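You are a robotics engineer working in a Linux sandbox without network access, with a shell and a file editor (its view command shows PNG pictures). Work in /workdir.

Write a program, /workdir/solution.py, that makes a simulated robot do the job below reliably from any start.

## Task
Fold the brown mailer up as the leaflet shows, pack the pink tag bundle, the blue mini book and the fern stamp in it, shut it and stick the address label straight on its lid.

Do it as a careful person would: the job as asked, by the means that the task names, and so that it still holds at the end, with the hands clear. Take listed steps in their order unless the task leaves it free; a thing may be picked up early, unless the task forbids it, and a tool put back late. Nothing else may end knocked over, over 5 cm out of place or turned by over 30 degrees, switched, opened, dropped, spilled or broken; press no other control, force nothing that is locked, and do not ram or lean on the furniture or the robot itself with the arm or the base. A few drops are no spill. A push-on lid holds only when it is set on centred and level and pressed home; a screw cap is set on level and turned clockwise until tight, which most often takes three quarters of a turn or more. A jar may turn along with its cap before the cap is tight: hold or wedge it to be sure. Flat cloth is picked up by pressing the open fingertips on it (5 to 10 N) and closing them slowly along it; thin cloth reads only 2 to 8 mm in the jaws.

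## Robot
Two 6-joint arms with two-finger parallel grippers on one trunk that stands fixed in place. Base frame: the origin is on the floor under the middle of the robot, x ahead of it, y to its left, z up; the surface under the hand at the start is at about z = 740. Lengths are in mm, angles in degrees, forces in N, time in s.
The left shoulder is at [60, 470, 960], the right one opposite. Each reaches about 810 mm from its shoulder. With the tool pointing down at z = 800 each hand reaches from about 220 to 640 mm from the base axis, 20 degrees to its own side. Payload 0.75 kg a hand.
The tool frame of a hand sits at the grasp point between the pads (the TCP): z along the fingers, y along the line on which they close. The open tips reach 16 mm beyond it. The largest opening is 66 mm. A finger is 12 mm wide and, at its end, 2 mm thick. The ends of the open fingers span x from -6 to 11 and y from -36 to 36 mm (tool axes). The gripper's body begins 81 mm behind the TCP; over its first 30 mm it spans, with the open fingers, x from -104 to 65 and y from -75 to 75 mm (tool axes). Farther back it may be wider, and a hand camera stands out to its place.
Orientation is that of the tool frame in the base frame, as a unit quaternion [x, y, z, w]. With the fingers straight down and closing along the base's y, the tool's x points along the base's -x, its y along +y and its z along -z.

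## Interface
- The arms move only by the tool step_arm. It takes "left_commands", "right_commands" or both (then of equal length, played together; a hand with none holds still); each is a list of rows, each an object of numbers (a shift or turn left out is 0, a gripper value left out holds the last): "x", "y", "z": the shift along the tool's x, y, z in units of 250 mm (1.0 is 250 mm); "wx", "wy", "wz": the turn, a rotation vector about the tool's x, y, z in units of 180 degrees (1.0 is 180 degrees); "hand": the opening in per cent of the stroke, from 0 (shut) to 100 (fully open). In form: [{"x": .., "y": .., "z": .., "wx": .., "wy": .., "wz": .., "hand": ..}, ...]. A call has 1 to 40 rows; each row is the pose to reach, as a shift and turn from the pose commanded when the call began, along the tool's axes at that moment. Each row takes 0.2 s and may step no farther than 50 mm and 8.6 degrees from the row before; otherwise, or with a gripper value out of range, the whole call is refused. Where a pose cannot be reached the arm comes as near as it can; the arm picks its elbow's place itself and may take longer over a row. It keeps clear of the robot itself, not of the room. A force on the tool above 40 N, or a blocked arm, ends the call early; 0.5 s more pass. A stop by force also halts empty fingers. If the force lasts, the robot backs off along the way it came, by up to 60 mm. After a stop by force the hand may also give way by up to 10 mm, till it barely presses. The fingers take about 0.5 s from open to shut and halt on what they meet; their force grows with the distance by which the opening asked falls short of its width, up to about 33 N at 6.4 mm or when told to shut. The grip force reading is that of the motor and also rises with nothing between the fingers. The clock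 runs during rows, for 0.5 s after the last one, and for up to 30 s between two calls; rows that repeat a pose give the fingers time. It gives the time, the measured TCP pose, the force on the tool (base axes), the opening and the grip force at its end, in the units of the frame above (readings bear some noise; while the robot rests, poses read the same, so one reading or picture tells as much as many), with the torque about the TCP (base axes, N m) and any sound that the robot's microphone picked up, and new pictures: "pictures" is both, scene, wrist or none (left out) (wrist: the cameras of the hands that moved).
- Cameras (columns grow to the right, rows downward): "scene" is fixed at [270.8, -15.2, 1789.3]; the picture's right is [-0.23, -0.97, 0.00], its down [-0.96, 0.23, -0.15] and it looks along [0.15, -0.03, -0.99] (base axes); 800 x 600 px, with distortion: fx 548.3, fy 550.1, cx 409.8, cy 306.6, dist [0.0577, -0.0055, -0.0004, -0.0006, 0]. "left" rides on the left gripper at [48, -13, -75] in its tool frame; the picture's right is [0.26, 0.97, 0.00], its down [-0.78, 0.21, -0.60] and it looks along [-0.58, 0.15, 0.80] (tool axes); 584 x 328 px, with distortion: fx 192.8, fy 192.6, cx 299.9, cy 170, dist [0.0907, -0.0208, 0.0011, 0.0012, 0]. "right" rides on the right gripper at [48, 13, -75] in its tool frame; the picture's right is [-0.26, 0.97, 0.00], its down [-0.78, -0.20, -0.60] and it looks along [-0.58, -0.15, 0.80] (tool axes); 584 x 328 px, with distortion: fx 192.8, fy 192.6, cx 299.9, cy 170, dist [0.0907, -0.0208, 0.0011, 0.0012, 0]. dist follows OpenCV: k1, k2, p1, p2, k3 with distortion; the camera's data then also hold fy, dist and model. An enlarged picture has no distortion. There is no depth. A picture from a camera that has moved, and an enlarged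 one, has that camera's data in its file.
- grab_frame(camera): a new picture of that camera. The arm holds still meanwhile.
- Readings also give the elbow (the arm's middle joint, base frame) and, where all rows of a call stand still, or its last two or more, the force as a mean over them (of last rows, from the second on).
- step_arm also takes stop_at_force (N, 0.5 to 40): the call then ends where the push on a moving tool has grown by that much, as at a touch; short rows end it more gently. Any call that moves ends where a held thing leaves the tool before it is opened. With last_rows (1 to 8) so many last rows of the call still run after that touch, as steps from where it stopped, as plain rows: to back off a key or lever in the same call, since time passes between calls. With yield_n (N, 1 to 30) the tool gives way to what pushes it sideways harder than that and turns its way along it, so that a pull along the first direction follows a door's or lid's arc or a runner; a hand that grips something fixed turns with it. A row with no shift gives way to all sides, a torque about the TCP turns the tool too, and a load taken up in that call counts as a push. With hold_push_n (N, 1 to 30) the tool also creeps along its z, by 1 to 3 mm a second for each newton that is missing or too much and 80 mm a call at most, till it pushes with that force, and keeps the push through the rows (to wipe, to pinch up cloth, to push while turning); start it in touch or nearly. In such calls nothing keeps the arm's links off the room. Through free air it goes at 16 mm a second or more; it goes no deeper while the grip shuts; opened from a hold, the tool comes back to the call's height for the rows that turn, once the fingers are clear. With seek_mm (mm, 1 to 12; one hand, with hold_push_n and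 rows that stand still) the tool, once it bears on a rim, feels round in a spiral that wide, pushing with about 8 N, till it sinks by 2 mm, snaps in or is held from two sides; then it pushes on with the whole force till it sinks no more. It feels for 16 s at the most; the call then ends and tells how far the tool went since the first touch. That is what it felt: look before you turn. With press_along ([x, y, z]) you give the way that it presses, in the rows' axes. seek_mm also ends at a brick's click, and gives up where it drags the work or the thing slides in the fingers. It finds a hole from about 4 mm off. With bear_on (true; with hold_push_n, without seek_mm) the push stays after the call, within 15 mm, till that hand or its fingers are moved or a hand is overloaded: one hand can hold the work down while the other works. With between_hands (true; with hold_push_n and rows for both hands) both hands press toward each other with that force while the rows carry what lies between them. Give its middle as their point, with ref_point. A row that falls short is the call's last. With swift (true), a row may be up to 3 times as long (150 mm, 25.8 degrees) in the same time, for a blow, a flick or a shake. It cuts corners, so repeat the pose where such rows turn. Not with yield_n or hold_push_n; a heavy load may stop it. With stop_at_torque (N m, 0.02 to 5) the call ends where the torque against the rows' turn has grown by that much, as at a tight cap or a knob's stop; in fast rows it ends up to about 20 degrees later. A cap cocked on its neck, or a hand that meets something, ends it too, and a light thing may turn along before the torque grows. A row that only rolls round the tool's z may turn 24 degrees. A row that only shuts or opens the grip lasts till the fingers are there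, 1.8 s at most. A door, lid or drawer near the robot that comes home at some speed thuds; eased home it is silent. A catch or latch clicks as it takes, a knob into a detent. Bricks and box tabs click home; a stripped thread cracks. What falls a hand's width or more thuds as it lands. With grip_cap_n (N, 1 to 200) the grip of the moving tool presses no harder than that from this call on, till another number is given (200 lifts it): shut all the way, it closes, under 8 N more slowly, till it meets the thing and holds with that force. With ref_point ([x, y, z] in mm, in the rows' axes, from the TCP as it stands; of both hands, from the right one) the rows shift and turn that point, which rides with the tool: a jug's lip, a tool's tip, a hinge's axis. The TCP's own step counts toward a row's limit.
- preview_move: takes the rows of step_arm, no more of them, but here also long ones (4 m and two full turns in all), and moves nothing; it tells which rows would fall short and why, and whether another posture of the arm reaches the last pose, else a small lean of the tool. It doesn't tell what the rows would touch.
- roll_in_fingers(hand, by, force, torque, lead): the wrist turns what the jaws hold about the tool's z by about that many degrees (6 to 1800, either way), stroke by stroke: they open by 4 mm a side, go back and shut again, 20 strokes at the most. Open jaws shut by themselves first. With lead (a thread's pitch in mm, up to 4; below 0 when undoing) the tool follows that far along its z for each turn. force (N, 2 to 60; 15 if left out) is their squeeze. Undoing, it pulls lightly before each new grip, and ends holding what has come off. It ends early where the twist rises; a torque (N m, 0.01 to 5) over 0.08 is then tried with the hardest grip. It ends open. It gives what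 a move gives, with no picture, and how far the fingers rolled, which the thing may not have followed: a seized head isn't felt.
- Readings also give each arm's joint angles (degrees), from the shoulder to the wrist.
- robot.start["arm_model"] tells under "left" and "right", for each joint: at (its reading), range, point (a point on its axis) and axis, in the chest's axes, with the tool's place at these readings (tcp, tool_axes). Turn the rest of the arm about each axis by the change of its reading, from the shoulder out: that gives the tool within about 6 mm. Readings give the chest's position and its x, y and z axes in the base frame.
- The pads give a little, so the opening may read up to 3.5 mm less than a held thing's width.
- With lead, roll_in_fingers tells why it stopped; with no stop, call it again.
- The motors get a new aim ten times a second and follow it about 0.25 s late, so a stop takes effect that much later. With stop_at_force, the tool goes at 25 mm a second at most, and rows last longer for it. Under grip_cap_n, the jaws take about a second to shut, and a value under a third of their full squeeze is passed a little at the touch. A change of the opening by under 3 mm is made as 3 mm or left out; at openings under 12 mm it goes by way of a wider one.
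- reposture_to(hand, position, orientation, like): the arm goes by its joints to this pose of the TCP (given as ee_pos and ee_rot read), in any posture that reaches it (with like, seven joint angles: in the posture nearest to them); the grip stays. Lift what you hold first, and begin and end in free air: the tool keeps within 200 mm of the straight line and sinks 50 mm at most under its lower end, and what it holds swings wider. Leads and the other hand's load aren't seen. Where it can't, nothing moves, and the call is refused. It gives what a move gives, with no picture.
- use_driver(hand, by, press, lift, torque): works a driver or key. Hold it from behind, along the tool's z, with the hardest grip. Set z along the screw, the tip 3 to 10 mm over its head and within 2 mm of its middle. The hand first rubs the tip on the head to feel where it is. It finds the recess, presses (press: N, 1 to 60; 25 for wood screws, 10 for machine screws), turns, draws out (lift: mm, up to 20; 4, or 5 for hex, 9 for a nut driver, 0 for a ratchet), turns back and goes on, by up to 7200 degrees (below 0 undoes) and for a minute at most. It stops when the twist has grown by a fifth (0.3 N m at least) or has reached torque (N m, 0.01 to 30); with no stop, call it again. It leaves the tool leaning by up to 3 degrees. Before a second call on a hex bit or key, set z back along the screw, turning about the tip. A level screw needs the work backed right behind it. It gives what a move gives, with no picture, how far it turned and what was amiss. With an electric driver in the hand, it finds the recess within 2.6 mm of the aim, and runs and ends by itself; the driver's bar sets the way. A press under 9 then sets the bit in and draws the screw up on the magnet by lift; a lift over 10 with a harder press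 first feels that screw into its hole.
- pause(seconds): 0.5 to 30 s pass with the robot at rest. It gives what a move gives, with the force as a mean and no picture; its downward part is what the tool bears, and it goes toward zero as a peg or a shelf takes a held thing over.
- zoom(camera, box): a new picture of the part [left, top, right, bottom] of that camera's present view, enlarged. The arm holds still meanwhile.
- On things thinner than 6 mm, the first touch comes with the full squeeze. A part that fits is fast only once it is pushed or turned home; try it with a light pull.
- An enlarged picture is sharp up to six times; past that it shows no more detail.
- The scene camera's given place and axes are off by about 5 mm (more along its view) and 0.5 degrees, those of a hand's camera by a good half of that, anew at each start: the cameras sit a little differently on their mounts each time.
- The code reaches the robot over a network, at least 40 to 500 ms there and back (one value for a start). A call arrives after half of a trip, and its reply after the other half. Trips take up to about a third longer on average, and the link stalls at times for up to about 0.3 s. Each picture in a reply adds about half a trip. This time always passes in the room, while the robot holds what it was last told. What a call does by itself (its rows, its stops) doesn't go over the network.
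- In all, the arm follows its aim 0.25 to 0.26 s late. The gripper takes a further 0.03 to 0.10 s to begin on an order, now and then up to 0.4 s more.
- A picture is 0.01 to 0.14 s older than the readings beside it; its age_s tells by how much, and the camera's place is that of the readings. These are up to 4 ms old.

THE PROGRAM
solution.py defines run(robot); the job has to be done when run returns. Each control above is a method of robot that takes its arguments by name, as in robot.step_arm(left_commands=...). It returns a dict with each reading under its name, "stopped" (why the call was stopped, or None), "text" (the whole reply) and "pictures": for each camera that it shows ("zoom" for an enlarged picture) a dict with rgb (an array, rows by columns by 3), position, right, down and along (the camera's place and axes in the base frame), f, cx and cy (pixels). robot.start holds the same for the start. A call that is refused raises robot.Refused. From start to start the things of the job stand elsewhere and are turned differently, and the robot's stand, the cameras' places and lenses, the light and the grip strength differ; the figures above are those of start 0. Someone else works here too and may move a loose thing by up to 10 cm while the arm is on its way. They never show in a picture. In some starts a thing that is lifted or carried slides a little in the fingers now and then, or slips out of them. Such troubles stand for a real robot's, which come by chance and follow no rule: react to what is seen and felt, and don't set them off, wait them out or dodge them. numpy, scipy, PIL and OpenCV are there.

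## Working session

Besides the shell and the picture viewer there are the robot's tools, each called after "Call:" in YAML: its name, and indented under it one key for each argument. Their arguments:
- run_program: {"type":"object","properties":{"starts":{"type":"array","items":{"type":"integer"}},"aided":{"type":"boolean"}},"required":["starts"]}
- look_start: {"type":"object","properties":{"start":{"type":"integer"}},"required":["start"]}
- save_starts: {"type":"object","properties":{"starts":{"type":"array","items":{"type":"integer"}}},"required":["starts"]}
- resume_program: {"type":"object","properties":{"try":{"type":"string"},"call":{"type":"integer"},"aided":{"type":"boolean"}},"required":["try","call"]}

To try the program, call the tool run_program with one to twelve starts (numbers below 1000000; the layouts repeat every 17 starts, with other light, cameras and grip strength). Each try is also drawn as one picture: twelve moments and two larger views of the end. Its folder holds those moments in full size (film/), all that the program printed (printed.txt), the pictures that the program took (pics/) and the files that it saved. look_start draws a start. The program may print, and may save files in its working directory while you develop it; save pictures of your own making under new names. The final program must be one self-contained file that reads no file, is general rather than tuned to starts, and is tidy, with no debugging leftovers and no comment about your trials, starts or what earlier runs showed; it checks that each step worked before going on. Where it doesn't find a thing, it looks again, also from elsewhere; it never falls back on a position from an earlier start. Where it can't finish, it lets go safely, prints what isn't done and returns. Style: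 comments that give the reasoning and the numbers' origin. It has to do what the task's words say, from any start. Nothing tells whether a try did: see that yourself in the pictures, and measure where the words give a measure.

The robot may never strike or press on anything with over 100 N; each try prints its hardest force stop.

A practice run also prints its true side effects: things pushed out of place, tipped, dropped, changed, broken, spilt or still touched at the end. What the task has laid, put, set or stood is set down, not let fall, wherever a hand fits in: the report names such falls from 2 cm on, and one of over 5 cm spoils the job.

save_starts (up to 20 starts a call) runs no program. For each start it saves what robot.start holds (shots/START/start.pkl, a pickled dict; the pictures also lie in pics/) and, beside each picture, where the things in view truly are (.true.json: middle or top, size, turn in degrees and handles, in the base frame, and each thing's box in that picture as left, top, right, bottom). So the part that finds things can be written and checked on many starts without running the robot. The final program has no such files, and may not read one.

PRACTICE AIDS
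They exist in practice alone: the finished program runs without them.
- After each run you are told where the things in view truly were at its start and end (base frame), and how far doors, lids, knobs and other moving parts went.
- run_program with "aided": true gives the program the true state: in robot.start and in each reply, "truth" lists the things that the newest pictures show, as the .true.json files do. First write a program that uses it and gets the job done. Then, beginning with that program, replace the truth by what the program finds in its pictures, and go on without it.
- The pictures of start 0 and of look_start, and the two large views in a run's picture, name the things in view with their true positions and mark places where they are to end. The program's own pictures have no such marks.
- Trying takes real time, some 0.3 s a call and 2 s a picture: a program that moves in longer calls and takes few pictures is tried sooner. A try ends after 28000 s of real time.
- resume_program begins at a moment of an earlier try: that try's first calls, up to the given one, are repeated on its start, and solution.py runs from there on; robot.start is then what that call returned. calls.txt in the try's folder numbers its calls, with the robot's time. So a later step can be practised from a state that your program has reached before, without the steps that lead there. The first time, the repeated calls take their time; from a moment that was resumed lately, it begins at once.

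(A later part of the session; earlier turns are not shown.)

```bash
cd /workdir && wc -l src/* dev.py ev.py v.py mock.py && cat src/a_base.py src/b_model.py
```

```text
    59 src/a_base.py
   175 src/b_model.py
    63 src/c_view.py
   284 src/d_arm.py
   150 src/e_fit.py
    72 src/f_survey.py
   162 src/g_track.py
   272 src/h_bench.py
   390 src/i_fold.py
   283 src/j_pack.py
   200 dev.py
    35 ev.py
    40 v.py
    94 mock.py
  2279 total
import re

import numpy as np
import cv2
from scipy.spatial.transform import Rotation as Rot

X, Y, Z = np.eye(3)
TABLE = 740.0           # height of the table top, from the task


def vec(*x):
    return np.array(x, float)


def unit(v):
    v = np.asarray(v, float)
    return v / np.linalg.norm(v)


def turn(rotvec):
    """Rotation matrix of a rotation vector in degrees."""
    return cv2.Rodrigues(np.radians(np.asarray(rotvec, float)))[0]


def turn_of(R):
    """Rotation vector of a matrix, in degrees."""
    return np.degrees(Rot.from_matrix(R).as_rotvec())


def axes(z, y):
    """Tool orientation with the fingers along z, closing as nearly as possible along y."""
    z = unit(z)
    y = unit(np.asarray(y, float) - z * np.dot(y, z))
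    return np.column_stack([np.cross(y, z), y, z])


def cosd(a):
    return np.cos(np.radians(a))


def sind(a):
    return np.sin(np.radians(a))


def wrap(a, period=360.0):
    return (a + period / 2) % period - period / 2


def outside(beyond):
    """Distances from a square corner of points that lie this far beyond its two sides; below zero within."""
    return np.where(beyond.max(1) > 0, np.hypot(*np.maximum(beyond, 0).T), beyond.max(1))


def pointing(heading, tilt, roll=0.0):
    """Tool axes for fingers that point to this compass heading, tilt degrees below the level.

    With no roll the jaws close on a level line and the camera hangs under the hand.
    """
    return turn(Z * heading) @ turn(Y * (tilt - 90)) @ np.diag([-1.0, 1, -1]) @ turn(Z * roll)


# ---------------------------------------------------------------- the mailer
# Mailer axes: u from the front wall to the back wall, v to the left, w up from the table;
# the origin is under the middle of the bottom. Measures are those of the flat blank, in mm.
CARD = 3.0


def mirrored(half):
    return half + [(u, -v) for u, v in reversed(half)]


def build_panels():
    """name: (parent, point on the crease, axis of folding, outline), parents first."""
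    panels = {
        'bottom': (None, (0, 0), Z, mirrored([(-61.5, 93.3), (61.5, 93.3)])),
        'front': ('bottom', (-61.5, 0), Y, mirrored(
            [(-61.5, 90), (-134, 90), (-134, 11), (-127, 8), (-124, 2)])),
        'back': ('bottom', (61.5, 0), -Y, mirrored([(61.5, 90), (134.5, 90)])),
        'lid': ('back', (134.5, 0), -Y, mirrored([(134.5, 82), (255, 82)])),
        'flap': ('lid', (255, 0), -Y, mirrored(
            [(255, 77), (300, 77), (310, 74.3), (317.3, 67), (320, 57)])),
    }
    ear = [(65.3, 89.7), (65.5, 143), (69.5, 146.5), (116.6, 146.5), (130.1, 122.2), (133, 89.7)]
    wing = [(137.3, 81.7), (139.5, 92), (143.7, 101.9), (156.4, 117.8), (171, 131.8),
            (187.9, 145.2), (224.9, 145.2), (246.4, 81.7)]
    for s, n in ((1, 'L'), (-1, 'R')):
        def side(points, su=1):
            return [(su * u, s * v) for u, v in points]
        panels['front ear ' + n] = ('front', (0, s * 89.7), s * X, side(ear, -1))
        panels['back ear ' + n] = ('back', (0, s * 89.7), s * X, side(ear))
        panels['wing ' + n] = ('lid', (0, s * 81.7), s * X, side(wing))
        panels['outer ' + n] = ('bottom', (0, s * 93.3), s * X, side(
            [(-62.7, 93.3), (-62.7, 166.5), (62.7, 166.5), (62.7, 93.3)]))
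        panels['top ' + n] = ('outer ' + n, (0, s * 166.5), s * X, side(
            [(-59.3, 166.5), (-59.3, 173.1), (59.3, 173.1), (59.3, 166.5)]))
        panels['inner ' + n] = ('top ' + n, (0, s * 173.1), s * X, side(
            [(-59.3, 173.1), (-56.1, 243.4), (-44, 243.4), (-43, 246.4), (-23, 246.4), (-22, 243.4),
             (22, 243.4), (23, 246.4), (43, 246.4), (44, 243.4), (56.1, 243.4), (59.3, 173.1)]))
    return panels


PANELS = build_panels()
NAMES = list(PANELS)
SLOTS = [[(su * u, sv * v) for u, v in ((20, 84.4), (45.4, 84.4), (45.4, 89.2), (20, 89.2))]
         for su in (1, -1) for sv in (1, -1)]


def flat_cell(u, v):
    """Row and column of a point of the blank in FLAT, whose cells are half a millimetre wide."""
    return (np.clip(np.rint(2 * (u + 150)), 0, 979).astype(int),
            np.clip(np.rint(2 * (v + 260)), 0, 1039).astype(int))


def build_flat():
    flat = np.full((980, 1040), -1, np.int16)
    shapes = [(i, p[3]) for i, p in enumerate(PANELS.values())] + [(-1, s) for s in SLOTS]
    for i, outline in shapes:
        row, col = flat_cell(*np.array(outline, float).T)
        cv2.fillPoly(flat, [np.column_stack([col, row]).astype(np.int32)], i)
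    return flat


FLAT = build_flat()     # which panel each point of the blank belongs to


def build_rims(step=4.0):
    """Points along each panel's cut edges and its own crease: panel, place, outward normal, whether cut."""
    rims = []
    shapes = [(i, p[3]) for i, p in enumerate(PANELS.values())] + [(0, s) for s in SLOTS]
    for i, outline in shapes:
        outline = np.array(outline, float)
        for a, b in zip(outline, np.roll(outline, -1, 0)):
            length = np.linalg.norm(b - a)
            count = int(length / step) if length > 7 else 0
            for k in range(count):
                p = a + (b - a) * (k + 0.5) / count
                n = vec(a[1] - b[1], b[0] - a[0]) / length
                if FLAT[flat_cell(*(p - 1.2 * n))] != i:
                    n = -n
                beyond = FLAT[flat_cell(*(p + 1.2 * n))]
                if beyond < i:
                    rims.append((i, *p, *n, beyond < 0))
    rims = np.array(rims)
    zero = np.zeros(len(rims))
    return (rims[:, 0].astype(int), np.column_stack([rims[:, 1:3], zero + CARD / 2]),
            np.column_stack([rims[:, 3:5], zero]), rims[:, 5] > 0)


RIM_PANEL, RIM_POINT, RIM_NORMAL, RIM_CUT = build_rims()


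class Mailer:
    """Where the mailer lies and how far each crease is folded, in degrees."""

    def __init__(self, x, y, yaw, folds=None):
        self.x, self.y, self.yaw = x, y, yaw
        self.folds = {name: 0.0 for name in NAMES}
        self.folds.update(folds or {})

    def copy(self, folds=None):
        return Mailer(self.x, self.y, self.yaw, {**self.folds, **(folds or {})})

    @property
    def R(self):
        return turn(Z * self.yaw)

    def at(self, u, v, w):
        return vec(self.x, self.y, TABLE) + self.R @ vec(u, v, w)

    def local(self, p):
        return (p - vec(self.x, self.y, TABLE)) @ self.R

    def apart(self, other):
        """How far the farthest corner of the bottom, 112 mm from its middle, is from the other's."""
        return np.hypot(self.x - other.x, self.y - other.y) + 112 * np.radians(abs(self.yaw - other.yaw))

    def frames(self):
        """Per panel, the turn and shift that take its points from the flat blank to the room."""
        frames = {}
        for name, (parent, crease, axis, _) in PANELS.items():
            if parent is None:
                frames[name] = (self.R, vec(self.x, self.y, TABLE))
            else:
                R, t = frames[parent]
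                Q, c = turn(axis * self.folds[name]), vec(*crease, CARD / 2)
                frames[name] = (R @ Q, t + R @ (c - Q @ c))
        return (np.array([f[0] for f in frames.values()]), np.array([f[1] for f in frames.values()]))

    def point(self, name, u, v, w=CARD / 2):
        """Where a point of the flat blank now is."""
        Rs, ts = self.frames()
        i = NAMES.index(name)
        return Rs[i] @ vec(u, v, w) + ts[i]

    def outline(self):
        """Points along all edges and creases."""
        Rs, ts = self.frames()
        return np.einsum('nij,nj->ni', Rs[RIM_PANEL], RIM_POINT) + ts[RIM_PANEL]


def covered(frames, eye, points, depth=1.0):
    """Whether card lies on the line from the eye through each point, short of depth times its distance."""
    Rs, ts = frames
    start, along = np.einsum('pi,pij->pj', eye - ts, Rs)[:, None] - CARD / 2 * Z, (points - eye) @ Rs
    s = (1.2 * np.sign(start[..., 2]) - start[..., 2]) / (along[..., 2] + 1e-9)
    panel = FLAT[flat_cell(start[..., 0] + s * along[..., 0], start[..., 1] + s * along[..., 1])]
    return ((panel == np.arange(len(Rs))[:, None]) & (s > 0) & (s < depth)).any(0)


# ---------------------------------------------------------------- the other things
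# Length, width and height, largest first: the order in which they stack.
ITEMS = {'pink tag bundle': (95, 50, 16), 'blue mini book': (76, 54, 16), 'fern stamp': (60, 40, 17)}
LABEL_SIZE, FEEDER_SIZE, FEEDER_TOP = (90, 60, 0), (112, 118, 75), TABLE + 75
LABEL_PLACE = -20       # the leaflet shows the label this far to the right of the lid's middle
LID_TOP = 75            # height of the shut mailer
HOME = (366, -20, 0)    # where both hands can work all round the built box


class Thing:
    """A block: its middle, the heading of its long side, and its size."""

    def __init__(self, centre, yaw, size):
        self.centre, self.yaw, self.size = np.array(centre, float), yaw, np.array(size, float)

    def at(self, u, v, w=0):
        return self.centre + turn(Z * self.yaw) @ vec(u, v, w)

    def corners(self, margin=0):
        return np.array([self.at(*(self.size / 2 + margin) * (u, v, w))
                         for u in (1, -1) for v in (1, -1) for w in (1, -1)])

    def gap(self, points):
        """How near these points come to the thing, as seen from above."""
        return outside(np.abs((points - self.centre) @ turn(Z * self.yaw))[:, :2] - self.size[:2] / 2).min()
```

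```bash
cd /workdir && cat src/c_view.py src/d_arm.py
```

```text
# ---------------------------------------------------------------- pictures
class View:
    """A picture with its camera."""

    def __init__(self, picture):
        self.rgb = picture['rgb']
        self.eye = np.array(picture['position'], float)
        R = np.column_stack([picture['right'], picture['down'], picture['along']]).astype(float)
        self.R = Rot.from_matrix(R).as_matrix()
        self.f = vec(picture['f'], picture.get('fy', picture['f']))
        self.c = vec(picture['cx'], picture['cy'])
        dist = picture.get('dist')
        self.dist = np.zeros(5) if dist is None else np.array(dist, float)

    def moved(self, R, shift, about):
        """The same picture with its camera turned about a point and shifted."""
        other = object.__new__(View)
        other.__dict__.update(self.__dict__)
        other.R, other.eye = R @ self.R, about + R @ (self.eye - about) + shift
        return other

    def pixel(self, points):
        p = (np.asarray(points, float) - self.eye) @ self.R
        depth = np.maximum(p[..., 2], 1.0)
        # Far outside the picture the lens polynomial would fold points back into it.
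        x, y = np.clip(p[..., 0] / depth, -2.2, 2.2), np.clip(p[..., 1] / depth, -2.2, 2.2)
        k1, k2, p1, p2, k3 = self.dist
        r2 = np.minimum(x * x + y * y, 3.2)
        g = 1 + r2 * (k1 + r2 * (k2 + r2 * k3))
        return self.c + self.f * np.stack([x * g + 2 * p1 * x * y + p2 * (r2 + 2 * x * x),
                                           y * g + 2 * p2 * x * y + p1 * (r2 + 2 * y * y)], -1)

    def rays(self, pixels):
        ideal = ((np.asarray(pixels, float) - self.c) / self.f).reshape(-1, 1, 2)
        xy = cv2.undistortPoints(ideal, np.eye(3), self.dist).reshape(-1, 2)
        return np.column_stack([xy, np.ones(len(xy))]) @ self.R.T

    def on_level(self, pixels, z):
        rays = self.rays(pixels)
        return self.eye + rays * ((z - self.eye[2]) / rays[:, 2])[:, None]

    def inside(self, pixels, margin=2):
        h, w = self.rgb.shape[:2]
        return ((pixels[..., 0] > margin) & (pixels[..., 0] < w - 1 - margin)
                & (pixels[..., 1] > margin) & (pixels[..., 1] < h - 1 - margin))

    def sample(self, pixels, image=None):
        """Colours at a table (rows, columns, 2) of pixels; black outside the picture."""
        return cv2.remap(self.rgb if image is None else image, pixels.astype(np.float32), None,
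                         cv2.INTER_LINEAR)

    def plan(self, xs, ys, z):
        """The picture laid on the level z: one row for each of xs, one column for each of ys."""
        grid = np.stack([*np.meshgrid(xs, ys, indexing='ij'), np.full((len(xs), len(ys)), z)], -1)
        return self.sample(self.pixel(grid))


def tints(rgb):
    """Log brightness, log red over green and log green over blue: shade changes only the first."""
    log = np.log(rgb.astype(np.float32) + 6)
    return np.stack([log.mean(-1), log[..., 0] - log[..., 1], log[..., 1] - log[..., 2]], -1)


# ---------------------------------------------------------------- arms
JOINTS = [0, 1, 3, 4, 5, 6]     # of the seven readings, the third is not a joint
TIP = vec(2, 0, 16)             # middle of the shut fingertips, in tool axes
JAW = 0.33                      # how far each fingertip is from that middle, for one per cent of opening
FREE = np.zeros(3)              # no push
STIFFNESS = vec(0.9, 4.6, 4.0, 0.3, 1.2, 0.2)       # of the joints, N m for each degree
PLATFORM = vec(185, 833)        # x and z of the front top edge of the slab that the arms stand on
# Points on the hand's outline, in tool axes: the fingers' rail, the camera and the knob opposite, the wrist.
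HAND = np.array([(x, y, z) for xs, ys, zs in (((-22, 22), range(-75, 76, 15), (-81, -111)),
                                              ((-104, -60, 65), (-28, 28), (-81, -111)),
                                              ((-38, 38), (-38, 38), range(-240, -119, 20)))
                 for x in xs for y in ys for z in zs])


class Failed(Exception):
    """A step did not work."""


class Arm:
    """Kinematics of one arm. Joint angles are as the motors read them; poses are true ones."""

    def __init__(self, side, start):
        model = start['arm_model'][side]
        chest = vec(*start['chest position'])
        self.side, self.sign = side, 1 if side == 'left' else -1
        self.home = np.array(model['at'])[JOINTS]
        self.range = np.array(model['range'])[JOINTS]
        self.points = np.array(model['point'])[JOINTS] + chest
        self.axes = np.array([unit(a) for a in np.array(model['axis'])[JOINTS]])
        self.tool = (vec(*model['tcp']) + chest, Rot.from_matrix(np.array(model['tool_axes']).T).as_matrix())
        self.offsets = np.zeros(6)      # true joint angles less their readings
        self.mount = np.zeros(6)        # turn and shift of the camera on its mount
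        self.q = self.home.copy()       # last reading
        self.aim = self.home.copy()     # where the joints are meant to be
        self.told = self.tool           # the pose last commanded
        self.way = np.zeros(6)          # which way each joint last turned
        self.trim = np.zeros(6)         # what the model of the lag misses
        self.opening = 100.0
        self.push = FREE                # the force that the fingertips are to exert
        self.carrying = False

    def chain(self, q):
        """Joint axes, points on them and the tool pose for these angles."""
        R, t, joint_axes, points = np.eye(3), np.zeros(3), [], []
        for axis, point, angle in zip(self.axes, self.points, q - self.home):
            joint_axes.append(R @ axis)
            points.append(R @ point + t)
            Q = turn(axis * angle)
            t = t + R @ (point - Q @ point)
            R = R @ Q
        return np.array(joint_axes), np.array(points), R @ self.tool[0] + t, R @ self.tool[1]

    def pose(self, q=None):
        """True place of the fingertips' middle and the tool's axes."""
        _, _, p, R = self.chain((self.q if q is None else q) + self.offsets)
        return p + R @ TIP, R

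    def miss(self):
        """From where the fingertips are meant to be to where they are."""
        return self.pose()[0] - self.pose(self.aim)[0]

    def solve(self, tip, R, q):
        """Joint angles near q for this pose, or None if it is out of reach."""
        q = q + self.offsets
        for _ in range(40):
            joint_axes, points, p, now = self.chain(q)
            p = p + now @ TIP
            miss = np.r_[tip - p, 200 * np.radians(turn_of(R @ now.T))]
            if np.abs(miss).max() < 0.02:
                return q - self.offsets
            J = np.vstack([np.cross(joint_axes, p - points).T, 200 * joint_axes.T])
            step = np.degrees(np.linalg.solve(J.T @ J + 4 * np.eye(6), J.T @ miss))
            q = q + step * min(1, 20 / np.abs(step).max())
        return None

    def postures(self, tip, R):
        """All elbow-up joint angles within the joints' ranges that give this pose."""
        wrist = tip - 216 * R[:, 2] - self.points[1]
        heading = np.degrees(np.arctan2(wrist[1], wrist[0])) * self.axes[0][2]
        found = []
        for roll in (0, 90, 180, -90):
            q = self.solve(tip, R, vec(heading, 25, 90, roll, 50, 0))
            if q is not None:
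                q = wrap(q)
                for c in (q, wrap(q * vec(1, 1, 1, 1, -1, 1) + vec(0, 0, 0, 180, 0, 180))):
                    c = self.solve(tip, R, c)
                    if c is not None and self.margin(c) > 0:
                        found.append(c)
                break
        return found

    def room(self, q, poses):
        """The least margin on the way from q through these poses; below zero if one is out of reach.

        A wrist that is nearly straight counts as a small margin, since its joints spin there.
        """
        least = self.margin(q)
        for tip, R, *_ in poses:
            start, now = self.pose(q)
            for part in (0.25, 0.5, 0.75, 1):
                q = self.solve(start + (tip - start) * part, turn(turn_of(R @ now.T) * part) @ now, q)
                if q is None:
                    return -99
                least = min(least, self.margin(q), abs(q[4]) / 2)
        return least

    def posture_for(self, poses):
        """A rating, and the posture at the first pose that leaves the most room for the others."""
        return max(((min(self.room(q, poses[1:]), 15) - abs(q[3]) / 100 + (q[4] > 0), q)
                    for q in self.postures(*poses[0][:2])), key=lambda option: option[0], default=(-99, None))

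    def choose(self, choices, poses):
        """The first of the choices whose poses leave some room, else the one that leaves the most."""
        return max(choices, key=lambda choice: min(self.posture_for(poses(choice))[0], 6))

    def margin(self, q):
        """Degrees left to the nearest end of a joint's range; the elbow locks straight near 11."""
        return min((q - self.range[:, 0]).min(), (self.range[:, 1] - q).min(), q[2] - 20)

    def headroom(self, q):
        """How near the hand is to the platform, in truth or as the robot reckons it from its readings."""
        points = np.vstack([p + HAND @ R.T for _, _, p, R in (self.chain(q), self.chain(q + self.offsets))])
        return outside(points[:, ::2] - PLATFORM).min()

    def lag(self, q):
        """How far each joint sags under the arm's weight, and how far friction holds it back.

        The links weigh about 0.8, 0.9 and 0.85 kg; the joints give 0.15 degrees for each N m.
        """
        joint_axes, points, p, R = self.chain(q)
        torque = np.zeros(6)
        for kg, centre, joints in ((0.8, 0.45 * points[1] + 0.55 * points[2], 2),
                                   (0.9, (points[2] + points[4]) / 2, 3),
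                                   (0.85, p + R @ vec(8, 0, -120), 6)):
            moments = np.cross(centre - points[:joints], -0.00981 * kg * Z)
            torque[:joints] += np.sum(moments * joint_axes[:joints], 1)
        return 0.15 * torque, vec(0.3, 0.24, 0.25, 0.25, 0.17, 0.35) + 0.07 * np.abs(torque)

    def order(self, q):
        """The pose to command so that the joints come to rest at q, exerting self.push."""
        change = q - self.aim
        # Below 0.04 degrees a joint is not worth dragging through its band of friction.
        self.way = np.where(np.abs(change) > 0.04, np.sign(change), self.way)
        self.aim = q
        sag, band = self.lag(q)
        joint_axes, points, p, R = self.chain(q)
        strain = np.cross(joint_axes, p + R @ TIP - points) @ self.push / 1000 / STIFFNESS
        return self.chain(q - sag + self.way * band + strain + self.trim)[2:]

    def halted(self):
        """A stop makes the pose of that moment the commanded one, and the arm then sags from it."""
        sag, band = self.lag(self.q)
        self.told = self.chain(self.q - sag + np.clip(sag, -band, band))[2:]
        self.aim, self.way, self.push = self.q, np.sign(sag), FREE


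class Robot:
    """Both arms, moved by waypoints (fingertip place, tool axes, opening in per cent, push)."""

    def __init__(self, link):
        self.link = link
        self.left, self.right = self.arms = [Arm(side, link.start) for side in ('left', 'right')]
        self.clicks = 0
        self.note(link.start)

    def note(self, reply):
        self.reply = reply
        self.clicks += sum(line.count('click') for line in reply['text'].split('\n') if line.startswith('heard'))
        for arm in self.arms:
            arm.q = np.array(reply[arm.side + '_joint angles'])[JOINTS]
            arm.width = reply[arm.side + '_gripper_width']
            arm.force = vec(*reply[arm.side + '_contact_force'])
        return reply

    def wait(self, seconds):
        self.note(self.link.pause(seconds=seconds))

    def plan(self, paths, step, partly):
        """Joint angles and opening for each row, the hands passing their waypoints together."""
        state = {arm: (*arm.pose(arm.aim), arm.opening, arm.push) for arm in paths}
        rows = {arm: [] for arm in paths}
        q = {arm: arm.aim for arm in paths}
        for i in range(max(len(path) for path in paths.values())):
            goal = {}
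            for arm, path in paths.items():
                given = list(path[i]) if i < len(path) else []
                goal[arm] = [old if new is None else new for old, new in zip(state[arm], given + [None] * 4)]
            turns = {arm: turn_of(goal[arm][1] @ state[arm][1].T) for arm in paths}
            # Room is left below a row's limits of 50 mm and 8.6 degrees for the lag's sake.
            count = max(int(np.ceil(max(np.linalg.norm(goal[arm][0] - state[arm][0]) / step,
                                        np.linalg.norm(goal[arm][3] - state[arm][3]) / 3,
                                        np.linalg.norm(turns[arm]) / 5, 1) - 1e-6)) for arm in paths)
            for arm in paths:
                tip, R, _, push = state[arm]
                for part in np.arange(1, count + 1) / count:
                    q[arm] = arm.solve(tip + (goal[arm][0] - tip) * part, turn(turns[arm] * part) @ R, q[arm])
                    if q[arm] is None or arm.margin(q[arm]) < 0:
                        if partly:
                            return rows
                        raise Failed('the %s hand cannot reach %s' % (arm.side, np.round(goal[arm][0])))
                    rows[arm].append((q[arm], goal[arm][2], push + (goal[arm][3] - push) * part))
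            state = goal
        return rows

    def move(self, paths, step=25, partly=False, **options):
        """Play the waypoints of one hand or both, at most step mm a row; partly: as far as one hand can reach."""
        rows = self.plan(paths, step, partly)
        first, count = 0, len(next(iter(rows.values())))
        while first < count:
            commands = {}
            for arm in rows:
                p0, R0 = arm.told
                commands[arm.side + '_commands'] = lines = []
                for q, arm.opening, arm.push in rows[arm][first:first + 40]:
                    arm.told = p, R = arm.order(q)
                    numbers = np.r_[R0.T @ (p - p0) / 250, turn_of(R0.T @ R) / 180, arm.opening]
                    lines.append(dict(zip(('x', 'y', 'z', 'wx', 'wy', 'wz', 'hand'), map(float, numbers))))
            stopped = self.note(self.link.step_arm(**commands, **options))['stopped']
            if not stopped and 'out of reach' in self.reply['text']:
                # The robot ends a call short of its own body, and that pose becomes the commanded one.
                for arm in rows:
                    arm.aim = arm.q
                    arm.told = arm.order(arm.q)
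                if partly or all(np.linalg.norm(arm.pose()[0] - arm.pose(rows[arm][-1][0])[0]) < 12 for arm in rows):
                    return
                raise Failed('the robot is in its own way')
            if not stopped:
                first += 40
                continue
            for arm in rows:
                arm.halted()
            # Card that brushes both fingers counts as held; losing it is no reason to stop.
            row = re.search(r'row (\d+).*left the tool', stopped)
            if not row or any(arm.carrying for arm in rows):
                raise Failed(stopped)
            first += max(int(row.group(1)) - 1, 0)

    def swing(self, arm, tip, R, later=()):
        """Go by the joints, through free air, into a posture that leaves room for the later poses."""
        rating, q = arm.posture_for([(tip, R), *later])
        if rating < -2:
            raise Failed('the %s hand cannot reach its work' % arm.side)
        self.repose(arm, q)

    def repose(self, arm, q, splits=3):
        """Go to these joint angles; where the robot finds no way, go by way of their half."""
        start = arm.q
        arm.aim, arm.trim, arm.push = start, np.zeros(6), FREE
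        p, R = arm.order(q)
        try:
            self.note(self.link.reposture_to(hand=arm.side, position=p.tolist(), like=np.insert(q, 2, 0).tolist(),
                                             orientation=Rot.from_matrix(R).as_quat().tolist()))
            arm.told = p, R
        except self.link.Refused as refusal:
            arm.aim = start
            if not splits:
                raise Failed(str(refusal))
            self.repose(arm, (start + q) / 2, splits - 1)
            self.repose(arm, q, splits - 1)

    def settle(self, *arms, within=1.0):
        """Trim the command until the fingertips are where they are meant to be; gives what is left.

        A hand that does not come nearer is touching something, and its trim is taken back.
        """
        before = {arm: (np.inf, arm.trim) for arm in arms}
        for _ in range(3):
            paths = {}
            for arm, (last, trim) in list(before.items()):
                off = np.linalg.norm(arm.miss())
                if off > 0.8 * last and off > 3:
                    arm.trim, paths[arm] = trim, [()]
                    del before[arm]
                elif off > within:
                    before[arm], paths[arm] = (off, arm.trim), [arm.pose(arm.aim)]
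                    # A joint that was dragged to the end of its band shows what the model misses.
                    lag = np.where((arm.aim - arm.q) * arm.way > 0, arm.aim - arm.q, 0)
                    arm.trim, arm.aim = arm.trim + lag * min(1, 6 / off), arm.q
            if not paths:
                break
            self.move(paths)
        return max(np.linalg.norm(arm.miss()) for arm in arms)
```

```bash
cd /workdir && cat src/e_fit.py src/f_survey.py src/g_track.py
```

```text
# ---------------------------------------------------------------- fitting the model to pictures
def refine(residuals, x, sigma, scale, rounds=4):
    """Robust least squares from x, with a prior of width sigma about zero; also gives its spread."""
    for _ in range(rounds):
        r = residuals(x)
        J = np.array([(residuals(x + 0.01 * e) - r) / 0.01 for e in np.eye(len(x))]).T
        weight = 1 / (scale ** 2 + r ** 2)
        H = J.T @ (weight[:, None] * J) + np.diag(1 / sigma ** 2)
        x = x - np.linalg.solve(H, J.T @ (weight * r) + x / sigma ** 2)
    return x, np.sqrt(np.diag(np.linalg.inv(H)))


def is_card(tint):
    return (tint[..., 0] > 3.6) & (tint[..., 1] > 0) & (tint[..., 2] > 0.1)


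def is_mat(tint):
    return (tint[..., 0] > 3.3) & (tint[..., 1] < -0.1)


def balanced(tint):
    """Take out a camera's colour cast by the mat, whose tint is given here as it is under neutral light."""
    some = tint[::4, ::4]
    mat = some[is_mat(some) & (some[..., 2] > 0.08)]
    return tint - (np.median(mat, 0) - vec(4.45, -0.34, 0.24)).astype(np.float32) if len(mat) > 200 else tint


class Shot:
    """A picture as taken, which yields its true view once the camera's errors are known."""

    def __init__(self, picture, arm=None):
        self.given, self.arm = View(picture), arm
        self.tint = cv2.GaussianBlur(tints(self.given.rgb), (0, 0), 0.7)
        if arm:
            self.q = arm.q
            self.tcp, self.R = arm.chain(arm.q)[2:]

    def view(self, scene_error, q=None):
        """The camera's true view, or the one it would have with the arm's joints at q."""
        if not self.arm:
            return self.given.moved(turn(scene_error[:3]), scene_error[3:], self.given.eye)
        p, R = self.arm.chain((self.q if q is None else q) + self.arm.offsets)[2:]
        mount = self.arm.mount
        return self.given.moved(R @ turn(mount[:3]) @ self.R.T, p + R @ mount[3:] - self.tcp, self.tcp)


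def rim_points(frames, eye, rims):
    """These rim points on the face that the eye sees, with the outward normal and the tangent."""
    R = frames[0][RIM_PANEL[rims]]
    p = np.einsum('nij,nj->ni', R, RIM_POINT[rims]) + frames[1][RIM_PANEL[rims]]
    face = R[:, :, 2]
    p = p + face * np.sign(np.sum((eye - p) * face, 1))[:, None] * CARD / 2
    normal = np.einsum('nij,nj->ni', R, RIM_NORMAL[rims])
    return p, normal, np.cross(face, normal)


def rim_pixels(view, frames, rims):
    """Those of the rim points that lie in the picture, their pixels and their outward normals there."""
    p, normal, tangent = rim_points(frames, view.eye, rims)
    pixels = view.pixel(p)
    along = view.pixel(p + tangent) - pixels
    across = np.column_stack([-along[:, 1], along[:, 0]]) / (np.linalg.norm(along, axis=1)[:, None] + 1e-9)
    across *= np.sign(np.sum((view.pixel(p + normal) - pixels) * across, 1))[:, None]
    seen = view.inside(pixels, 4) & ((p - view.eye) @ view.R[:, 2] > 30)
    return rims[seen], pixels[seen], across[seen]


def edges_on_mat(shot, view, frames, reach):
    """Where card gives way to the green mat within reach pixels of each cut edge of the model."""
    rims, pixels, across = rim_pixels(view, frames, np.flatnonzero(RIM_CUT))
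    if not len(rims):
        return rims, pixels, across
    s = np.arange(-reach - 2, reach + 2.1, 0.5)
    line = view.sample(pixels[:, None] + s[None, :, None] * across[:, None], shot.tint)
    s = s[4:-4]
    level = line[..., 1] + 0.5 * line[..., 0]
    score = (level[:, 2:-6] - level[:, 6:-2]) * is_card(line[:, :-8]) * is_mat(line[:, 8:])
    score = score * np.exp(-0.25 * (s / reach) ** 2)
    near = np.abs(s - s[score.argmax(1), None]) < 1.6
    slope = np.maximum(0, -np.gradient(level, axis=1))[:, 4:-4] ** 2 * near + 1e-12
    pixels = pixels + ((slope * s).sum(1) / slope.sum(1))[:, None] * across
    found = score.max(1) > 0.15
    return rims[found], pixels[found], across[found]


def misfit(view, frames, edges):
    """Pixels by which the model misses each edge that was found."""
    rims, pixels, across = edges
    return np.sum((view.pixel(rim_points(frames, view.eye, rims)[0]) - pixels) * across, 1)


def trace_blank(shot, view, mailer):
    """The flat blank's edges in one picture, whose camera may be some degrees off."""
    frames = mailer.frames()
    about = shot.tcp if shot.arm else mailer.at(0, 0, 0)

    def shifted(x):
        return view.moved(turn(x[:3]), x[3:], about)
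    x = np.zeros(6)
    for reach in (30, 22, 16, 10, 6, 4, 3, 2, 2) if shot.arm else (10, 6, 4, 3, 2, 2):
        edges = edges_on_mat(shot, shifted(x), frames, reach)
        if len(edges[0]) < 40:
            return None
        x, _ = refine(lambda x: misfit(shifted(x), frames, edges), x, vec(3, 3, 3, 8, 8, 8), max(0.6, reach / 2))
    good = np.abs(misfit(shifted(x), frames, edges)) < 1
    return [part[good] for part in edges] if good.mean() > 0.7 else None


def find_blank(shot):
    """Rough place of the flat blank: where its outline has card inside and the mat outside."""
    cell = 3.0
    xs, ys = np.arange(-150, 900, cell), np.arange(-600, 600, cell)
    tint = tints(shot.given.plan(xs, ys, TABLE + CARD))
    mat, card = is_mat(tint).astype(np.float32), is_card(tint).astype(np.float32)
    span = np.arange(-120, 121) * cell
    offsets = np.stack(np.meshgrid(span, span, indexing='ij'), -1)
    best = (0, None)
    for yaw in range(-90, 91, 3):
        blank = (FLAT[flat_cell(*np.moveaxis(offsets @ turn(Z * yaw)[:2, :2], -1, 0))] >= 0).astype(np.float32)
        around = cv2.dilate(blank, np.ones((9, 9))) - blank
        within = blank - cv2.erode(blank, np.ones((9, 9)))
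        score = (cv2.matchTemplate(mat, around - blank, cv2.TM_CCORR)
                 + 0.3 * cv2.matchTemplate(card, within, cv2.TM_CCORR)) / around.sum()
        row, col = np.unravel_index(score.argmax(), score.shape)
        if score[row, col] > best[0]:
            best = (score[row, col], Mailer(xs[row + 120], ys[col + 120], yaw))
    return best[1] if best[0] > 0.4 else None


def calibrate(traced, mailer, arms):
    """Fit the blank's place, the joints' offsets and all cameras' errors to the traced edges.

    The priors are the task's figures: joints some degrees off, cameras half a degree and 5 mm.
    """
    def apply(x):
        for arm, part in zip(arms, (x[9:21], x[21:33])):
            arm.offsets, arm.mount = part[:6], part[6:]
        return Mailer(mailer.x + x[0], mailer.y + x[1], mailer.yaw + x[2]), x[3:9]

    def residuals(x):
        blank, scene_error = apply(x)
        frames = blank.frames()
        return np.concatenate([misfit(shot.view(scene_error), frames, edges) for shot, edges in traced])
    sigma = np.r_[20, 20, 5, [0.5] * 3, [5] * 3, np.tile(np.r_[[2.5] * 6, [0.3] * 3, [3] * 3], 2)]
    x = np.zeros(33)
    for scale in (20, 6, 2):
        x, _ = refine(residuals, x, sigma, scale, 3)
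    return (*apply(x), np.median(np.abs(residuals(x))))


# ---------------------------------------------------------------- first look
def park(b, *arms):
    """Hands out to the sides, clear of the table and of the scene camera's view."""
    for arm in arms:
        b.swing(arm, vec(250, arm.sign * 520, 1080), pointing(0, 90))
        b.duty[arm] = 'away'


def shoot(b, arm=None):
    camera = arm.side if arm else 'scene'
    return Shot(b.link.grab_frame(camera=camera)['pictures'][camera], arm)


def close_up(b, arm, points):
    """An enlarged picture of these points; the robot widens the frame to the picture's shape."""
    view = b.cameras[arm].view(b.scene_error, arm and arm.q)
    size = vec(*view.rgb.shape[1::-1])
    pixels = np.clip(view.pixel(points), 0, size)
    # Past six times there is no more detail.
    span = size * np.clip(((np.ptp(pixels, axis=0) + 24) / size).max(), 1 / 6, 1)
    corner = np.clip((pixels.min(0) + pixels.max(0) - span) / 2, 0, size - span)
    box = [int(x) for x in (*corner, *(corner + span))]
    return Shot(b.link.zoom(camera=arm.side if arm else 'scene', box=box)['pictures']['zoom'], arm)


def sight_blank(b):
    """The flat blank in the scene camera's picture: the picture, the rough place and the edges."""
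    shot = shoot(b)
    mailer = find_blank(shot)
    if mailer:
        shot = close_up(b, None, mailer.outline())
        edges = trace_blank(shot, shot.given, mailer)
        if edges:
            return shot, mailer, edges
    raise Failed('the flat mailer is not in sight')


def measure_robot(b):
    """Use the flat blank as a target to measure the errors of arms and cameras."""
    park(b, *b.arms)
    shot, mailer, edges = sight_blank(b)
    traced = [(shot, edges)]
    for arm in b.arms:
        s = arm.sign
        # Postures like those of the work: from the side, the front and the back, rolled both ways.
        for x, y, heading, tilt, roll in ((310, 200, -60, 88, 0), (310, 170, -90, 60, 80), (270, 40, -10, 70, 80),
                                          (270, 60, 0, 75, 0), (320, -30, -60, 75, -70), (340, 130, -90, 55, -90),
                                          (440, 130, -130, 70, -60), (430, 120, -140, 75, 10), (370, 120, -90, 70, 0),
                                          (320, 290, -78, 16, 180)):
            b.swing(arm, vec(x, s * y, 880 if tilt > 20 else 975), pointing(s * heading, tilt, s * roll))
            b.wait(0.5)
            shot = shoot(b, arm)
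            edges = trace_blank(shot, shot.view(None), mailer)
            if edges:
                traced.append((shot, edges))
        park(b, arm)
    # The blank has to have lain still meanwhile, and each hand has to have seen it from most places.
    if sight_blank(b)[1].apart(mailer) > 12 or min(sum(s.arm is arm for s, _ in traced) for arm in b.arms) < 6:
        raise Failed('the mailer was not seen lying still')
    mailer, scene_error, spread = calibrate(traced, mailer, b.arms)
    if spread > 1:
        raise Failed('the pictures of the mailer do not agree')
    b.mailer, b.scene_error = mailer, scene_error


def survey(b):
    b.until(lambda: b.mailer, lambda: measure_robot(b), 3)
    for name in ITEMS:
        find_item(b, name)
    find_label(b)


# ---------------------------------------------------------------- following the mailer as it is folded
PIECES = np.arange(1, len(RIM_PANEL), 3)        # one rim point for each 12 mm of edge
OWNER = RIM_PANEL[PIECES]


def carried_by(name):
    """Which pieces move when this crease is folded."""
    family = {name}
    for child, (parent, *_) in PANELS.items():
        family |= {child} if parent in family else set()
    return np.isin(OWNER, [NAMES.index(member) for member in family])


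class Edges:
    """The pieces of a mailer's edges: their points on both faces, their direction, and a point just inside."""

    def __init__(self, mailer):
        self.frames = Rs, ts = mailer.frames()
        R, cut = Rs[OWNER], RIM_CUT[PIECES]
        middle = np.einsum('nij,nj->ni', R, RIM_POINT[PIECES]) + ts[OWNER]
        normal = np.einsum('nij,nj->ni', R, RIM_NORMAL[PIECES])
        fold = np.clip(list(mailer.folds.values()), -110, 110)[OWNER] * ~cut
        # The card is 2.7 mm thick, and a crease is a mitred corner that shows from about 25 degrees on.
        corner = 1.35 * (R[:, :, 2] - np.tan(np.radians(fold) / 2)[:, None] * normal)
        self.lines, self.shows = np.stack([middle + corner, middle - corner]), cut | (np.abs(fold) > 25)
        self.middle, self.along, self.inside = middle, np.cross(R[:, :, 2], normal), middle - 4 * normal


class Sight:
    """A picture made ready for comparing with the model."""

    def __init__(self, shot, view, near):
        self.view, self.gain = view, view.f[0] / np.linalg.norm(near - view.eye)       # pixels for each mm
        self.step = max(0.5, 0.45 * self.gain)
        tint = balanced(cv2.GaussianBlur(shot.tint, (0, 0), 0.8 * self.step))
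        # Card grows more saturated in the shade; the black hands take on some of its colour, but less.
        card = (tint[..., 1] > 0.04) & (tint[..., 1] + tint[..., 2] > 0.3 + 0.4 * np.maximum(0, 3.9 - tint[..., 0]))
        mat = (tint[..., 1] < -0.1) & (tint[..., 2] > 0.08)
        self.tint = np.dstack([tint[..., 0], 1.5 * tint[..., 1], card.astype(np.float32)])
        self.kind = card.astype(np.float32) - mat
        size = int(3 * self.gain) | 1
        self.bare = cv2.erode(mat.astype(np.float32), np.ones((size, size)))

    def match(self, edges, reach, wanted=True):
        """Search up to reach mm across each visible piece for an edge in the picture.

        Gives the pieces, their scores (from -1 on the bare mat to 1 on a sharp edge), their weights,
        the pixels found and the directions of search.
        """
        view = self.view
        pieces = np.flatnonzero(edges.shows & wanted & view.inside(view.pixel(edges.middle), 4))
        free = ~covered(edges.frames, view.eye, edges.lines[:, pieces].reshape(-1, 3)).reshape(2, -1)
        pieces, free = pieces[free.any(0)], free[:, free.any(0)]
        if not len(pieces):
            return pieces, np.zeros(0), np.zeros(0), np.zeros((0, 2)), np.zeros((0, 2))
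        middle, ahead, inside, *lines = view.pixel(np.stack(
            [edges.middle, edges.middle + edges.along, edges.inside, *edges.lines])[:, pieces])
        along = ahead - middle
        length = np.linalg.norm(along, axis=1) + 1e-9
        across = along[:, ::-1] * (1, -1) / length[:, None]
        count = int(reach * self.gain / self.step) + 1
        # Averaging over 9 mm along the edge evens out the corrugation.
        s, t = self.step * np.arange(-count - 8, count + 9), np.linspace(-3.6, 3.6, 5)
        grid = middle[:, None, None] + t[:, None, None] * along[:, None, None] + s[:, None] * across[:, None, None]
        profile = view.sample(grid.reshape(-1, len(s), 2), self.tint).reshape(-1, 5, len(s), 3).mean(1)
        contrast = np.linalg.norm(profile[:, 3:-1, :2] - profile[:, 1:-3, :2], axis=2)
        strength = np.log1p(contrast / 0.03) * np.minimum(1, 2 * (profile[:, 4:, 2] + profile[:, :-4, 2]))
        shifts = np.clip(np.sum((np.array(lines) - middle) * across, 2) / self.step, -6, 6)
        columns = shifts[..., None] + np.arange(6, 2 * count + 7)
        rows = np.broadcast_to(np.arange(len(pieces))[:, None], columns.shape)
        each = view.sample(np.stack([columns, rows], -1).reshape(-1, 2 * count + 1, 2), strength).reshape(columns.shape)
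        both = (each * free[..., None]).sum(0) / free.sum(0)[:, None]
        offset = np.arange(-count, count + 1)
        near = 1 - 0.35 * (offset / count) ** 2
        best = (both * near).argmax(1)
        peak = np.exp(3 * both) * (np.abs(offset - offset[best, None]) < 3)
        pixels = middle + across * (self.step * (peak @ offset) / peak.sum(1))[:, None]
        score = (np.minimum(both, 1.8) * near).max(1) / 0.9 - 1
        bare = view.sample(inside[None], self.bare)[0] > 0.5
        # What is neither card nor mat is a hand or a packed thing in the way, and tells nothing.
        told = bare | (view.sample(inside[None], self.kind)[0] != 0)
        return pieces, np.where(bare, -1, np.maximum(score, -0.5)), told * np.minimum(1, length / self.gain), pixels, across


def agreement(sights, mailer, reach, wanted=True):
    """For each piece, the sum of its weighted scores in all pictures, and the sum of the weights."""
    edges, total = Edges(mailer), np.zeros((2, len(PIECES)))
    for sight in sights:
        pieces, score, weight, _, _ = sight.match(edges, reach, wanted)
        total[:, pieces] += score * weight, weight
    return total


def locate(sights, mailer, reach):
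    """Shift and turn the mailer to where its silhouette best parts card from mat."""
    edges, centre = Edges(mailer), mailer.at(0, 0, 0)
    steps = np.arange(-reach, reach + 1, 5.0)
    shifts = np.stack([*np.meshgrid(steps, steps), np.zeros((len(steps),) * 2)], -1).reshape(-1, 1, 3)
    yaws = 2.0 * np.arange(-(reach // 6), reach // 6 + 1)
    score = -0.03 * (np.linalg.norm(shifts[:, 0], axis=1) + 2 * np.abs(yaws)[:, None])
    for sight in sights:
        eye = sight.view.eye
        aside = np.cross(edges.middle - eye, edges.along)
        aside *= 4 / np.linalg.norm(aside, axis=1)[:, None]
        left, right = (covered(edges.frames, eye, edges.middle + side * aside, np.inf) for side in (1, -1))
        aside *= np.where(left, 1, -1)[:, None]
        probes = np.stack([edges.middle + aside, edges.middle - aside])[:, left != right] - centre
        for i, yaw in enumerate(yaws):
            within, beyond = (sight.view.sample(sight.view.pixel(p @ turn(Z * yaw).T + centre + shifts), sight.kind)
                              for p in probes)
            score[i] += np.sum(np.minimum(within, 0) + np.maximum(within, 0) * np.maximum(-beyond, 0), 1)
    i, j = np.unravel_index(score.argmax(), score.shape)
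    return Mailer(*(centre + shifts[j, 0])[:2], mailer.yaw + yaws[i], mailer.folds)


def scan(sights, mailer, name):
    """Try all angles of one crease, in steps that move its farthest edge by 4 mm."""
    moving, now = carried_by(name), mailer.folds[name]
    travel = Edges(mailer.copy({name: now + 1})).middle - Edges(mailer).middle
    step = 4 / np.linalg.norm(travel, axis=1).max()

    def score(angle):
        other = mailer.copy({name: angle})
        if angle != now and Edges(other).middle[moving, 2].min() < TABLE - 2:
            return -np.inf
        return agreement(sights, other, 2.5, moving)[0].sum() - min(2, 0.1 * abs(angle - now))
    return mailer.copy({name: max([*np.arange(now, 125, step), *np.arange(now - step, -45, -step)], key=score)})


def adjust(sights, mailer, reaches):
    """Fit the place and all creases at once to the edges near the model's; each camera may be off by half a mm."""
    def changed(x):
        folds = np.array(list(mailer.folds.values())) + np.r_[0, x[3:len(NAMES) + 2]]
        return Mailer(mailer.x + x[0], mailer.y + x[1], mailer.yaw + x[2], dict(zip(NAMES, folds)))
    x = np.zeros(len(NAMES) + 2 + 2 * len(sights))
    sigma = np.r_[5, 5, 3, [3.0] * (len(NAMES) - 1), np.repeat([0.1 * sight.gain for sight in sights], 2)]
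    for reach in reaches:
        edges, found = Edges(changed(x)), []
        for sight in sights:
            pieces, score, weight, pixels, across = sight.match(edges, reach)
            good = (score > 0) & (weight > 0.3)
            found.append((sight, pieces[good], pixels[good], across[good]))

        def residuals(x):
            middle = Edges(changed(x)).middle
            return np.concatenate([np.sum((sight.view.pixel(middle[pieces]) + off - pixels) * across, 1) / sight.gain
                                   for (sight, pieces, pixels, across), off in zip(found, x[len(NAMES) + 2:].reshape(-1, 2))])
        x, _ = refine(residuals, x, sigma, reach / 3, 2)
    return changed(x)


def follow(sights, mailer, loose, reach):
    mailer = adjust(sights, locate(sights, mailer, reach), (4,))
    for name in NAMES[1:]:
        score, weight = agreement(sights, mailer, 2, OWNER == NAMES.index(name)).sum(1)
        if not name.startswith('top') and (name in loose or score < 0.1 * weight - 0.5):
            mailer = scan(sights, mailer, name)
    mailer = adjust(sights, mailer, (4, 2.5, 1.5))
    score, weight = agreement(sights, mailer, 1.5).sum(1)
    return mailer, score / (weight + 10)
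```

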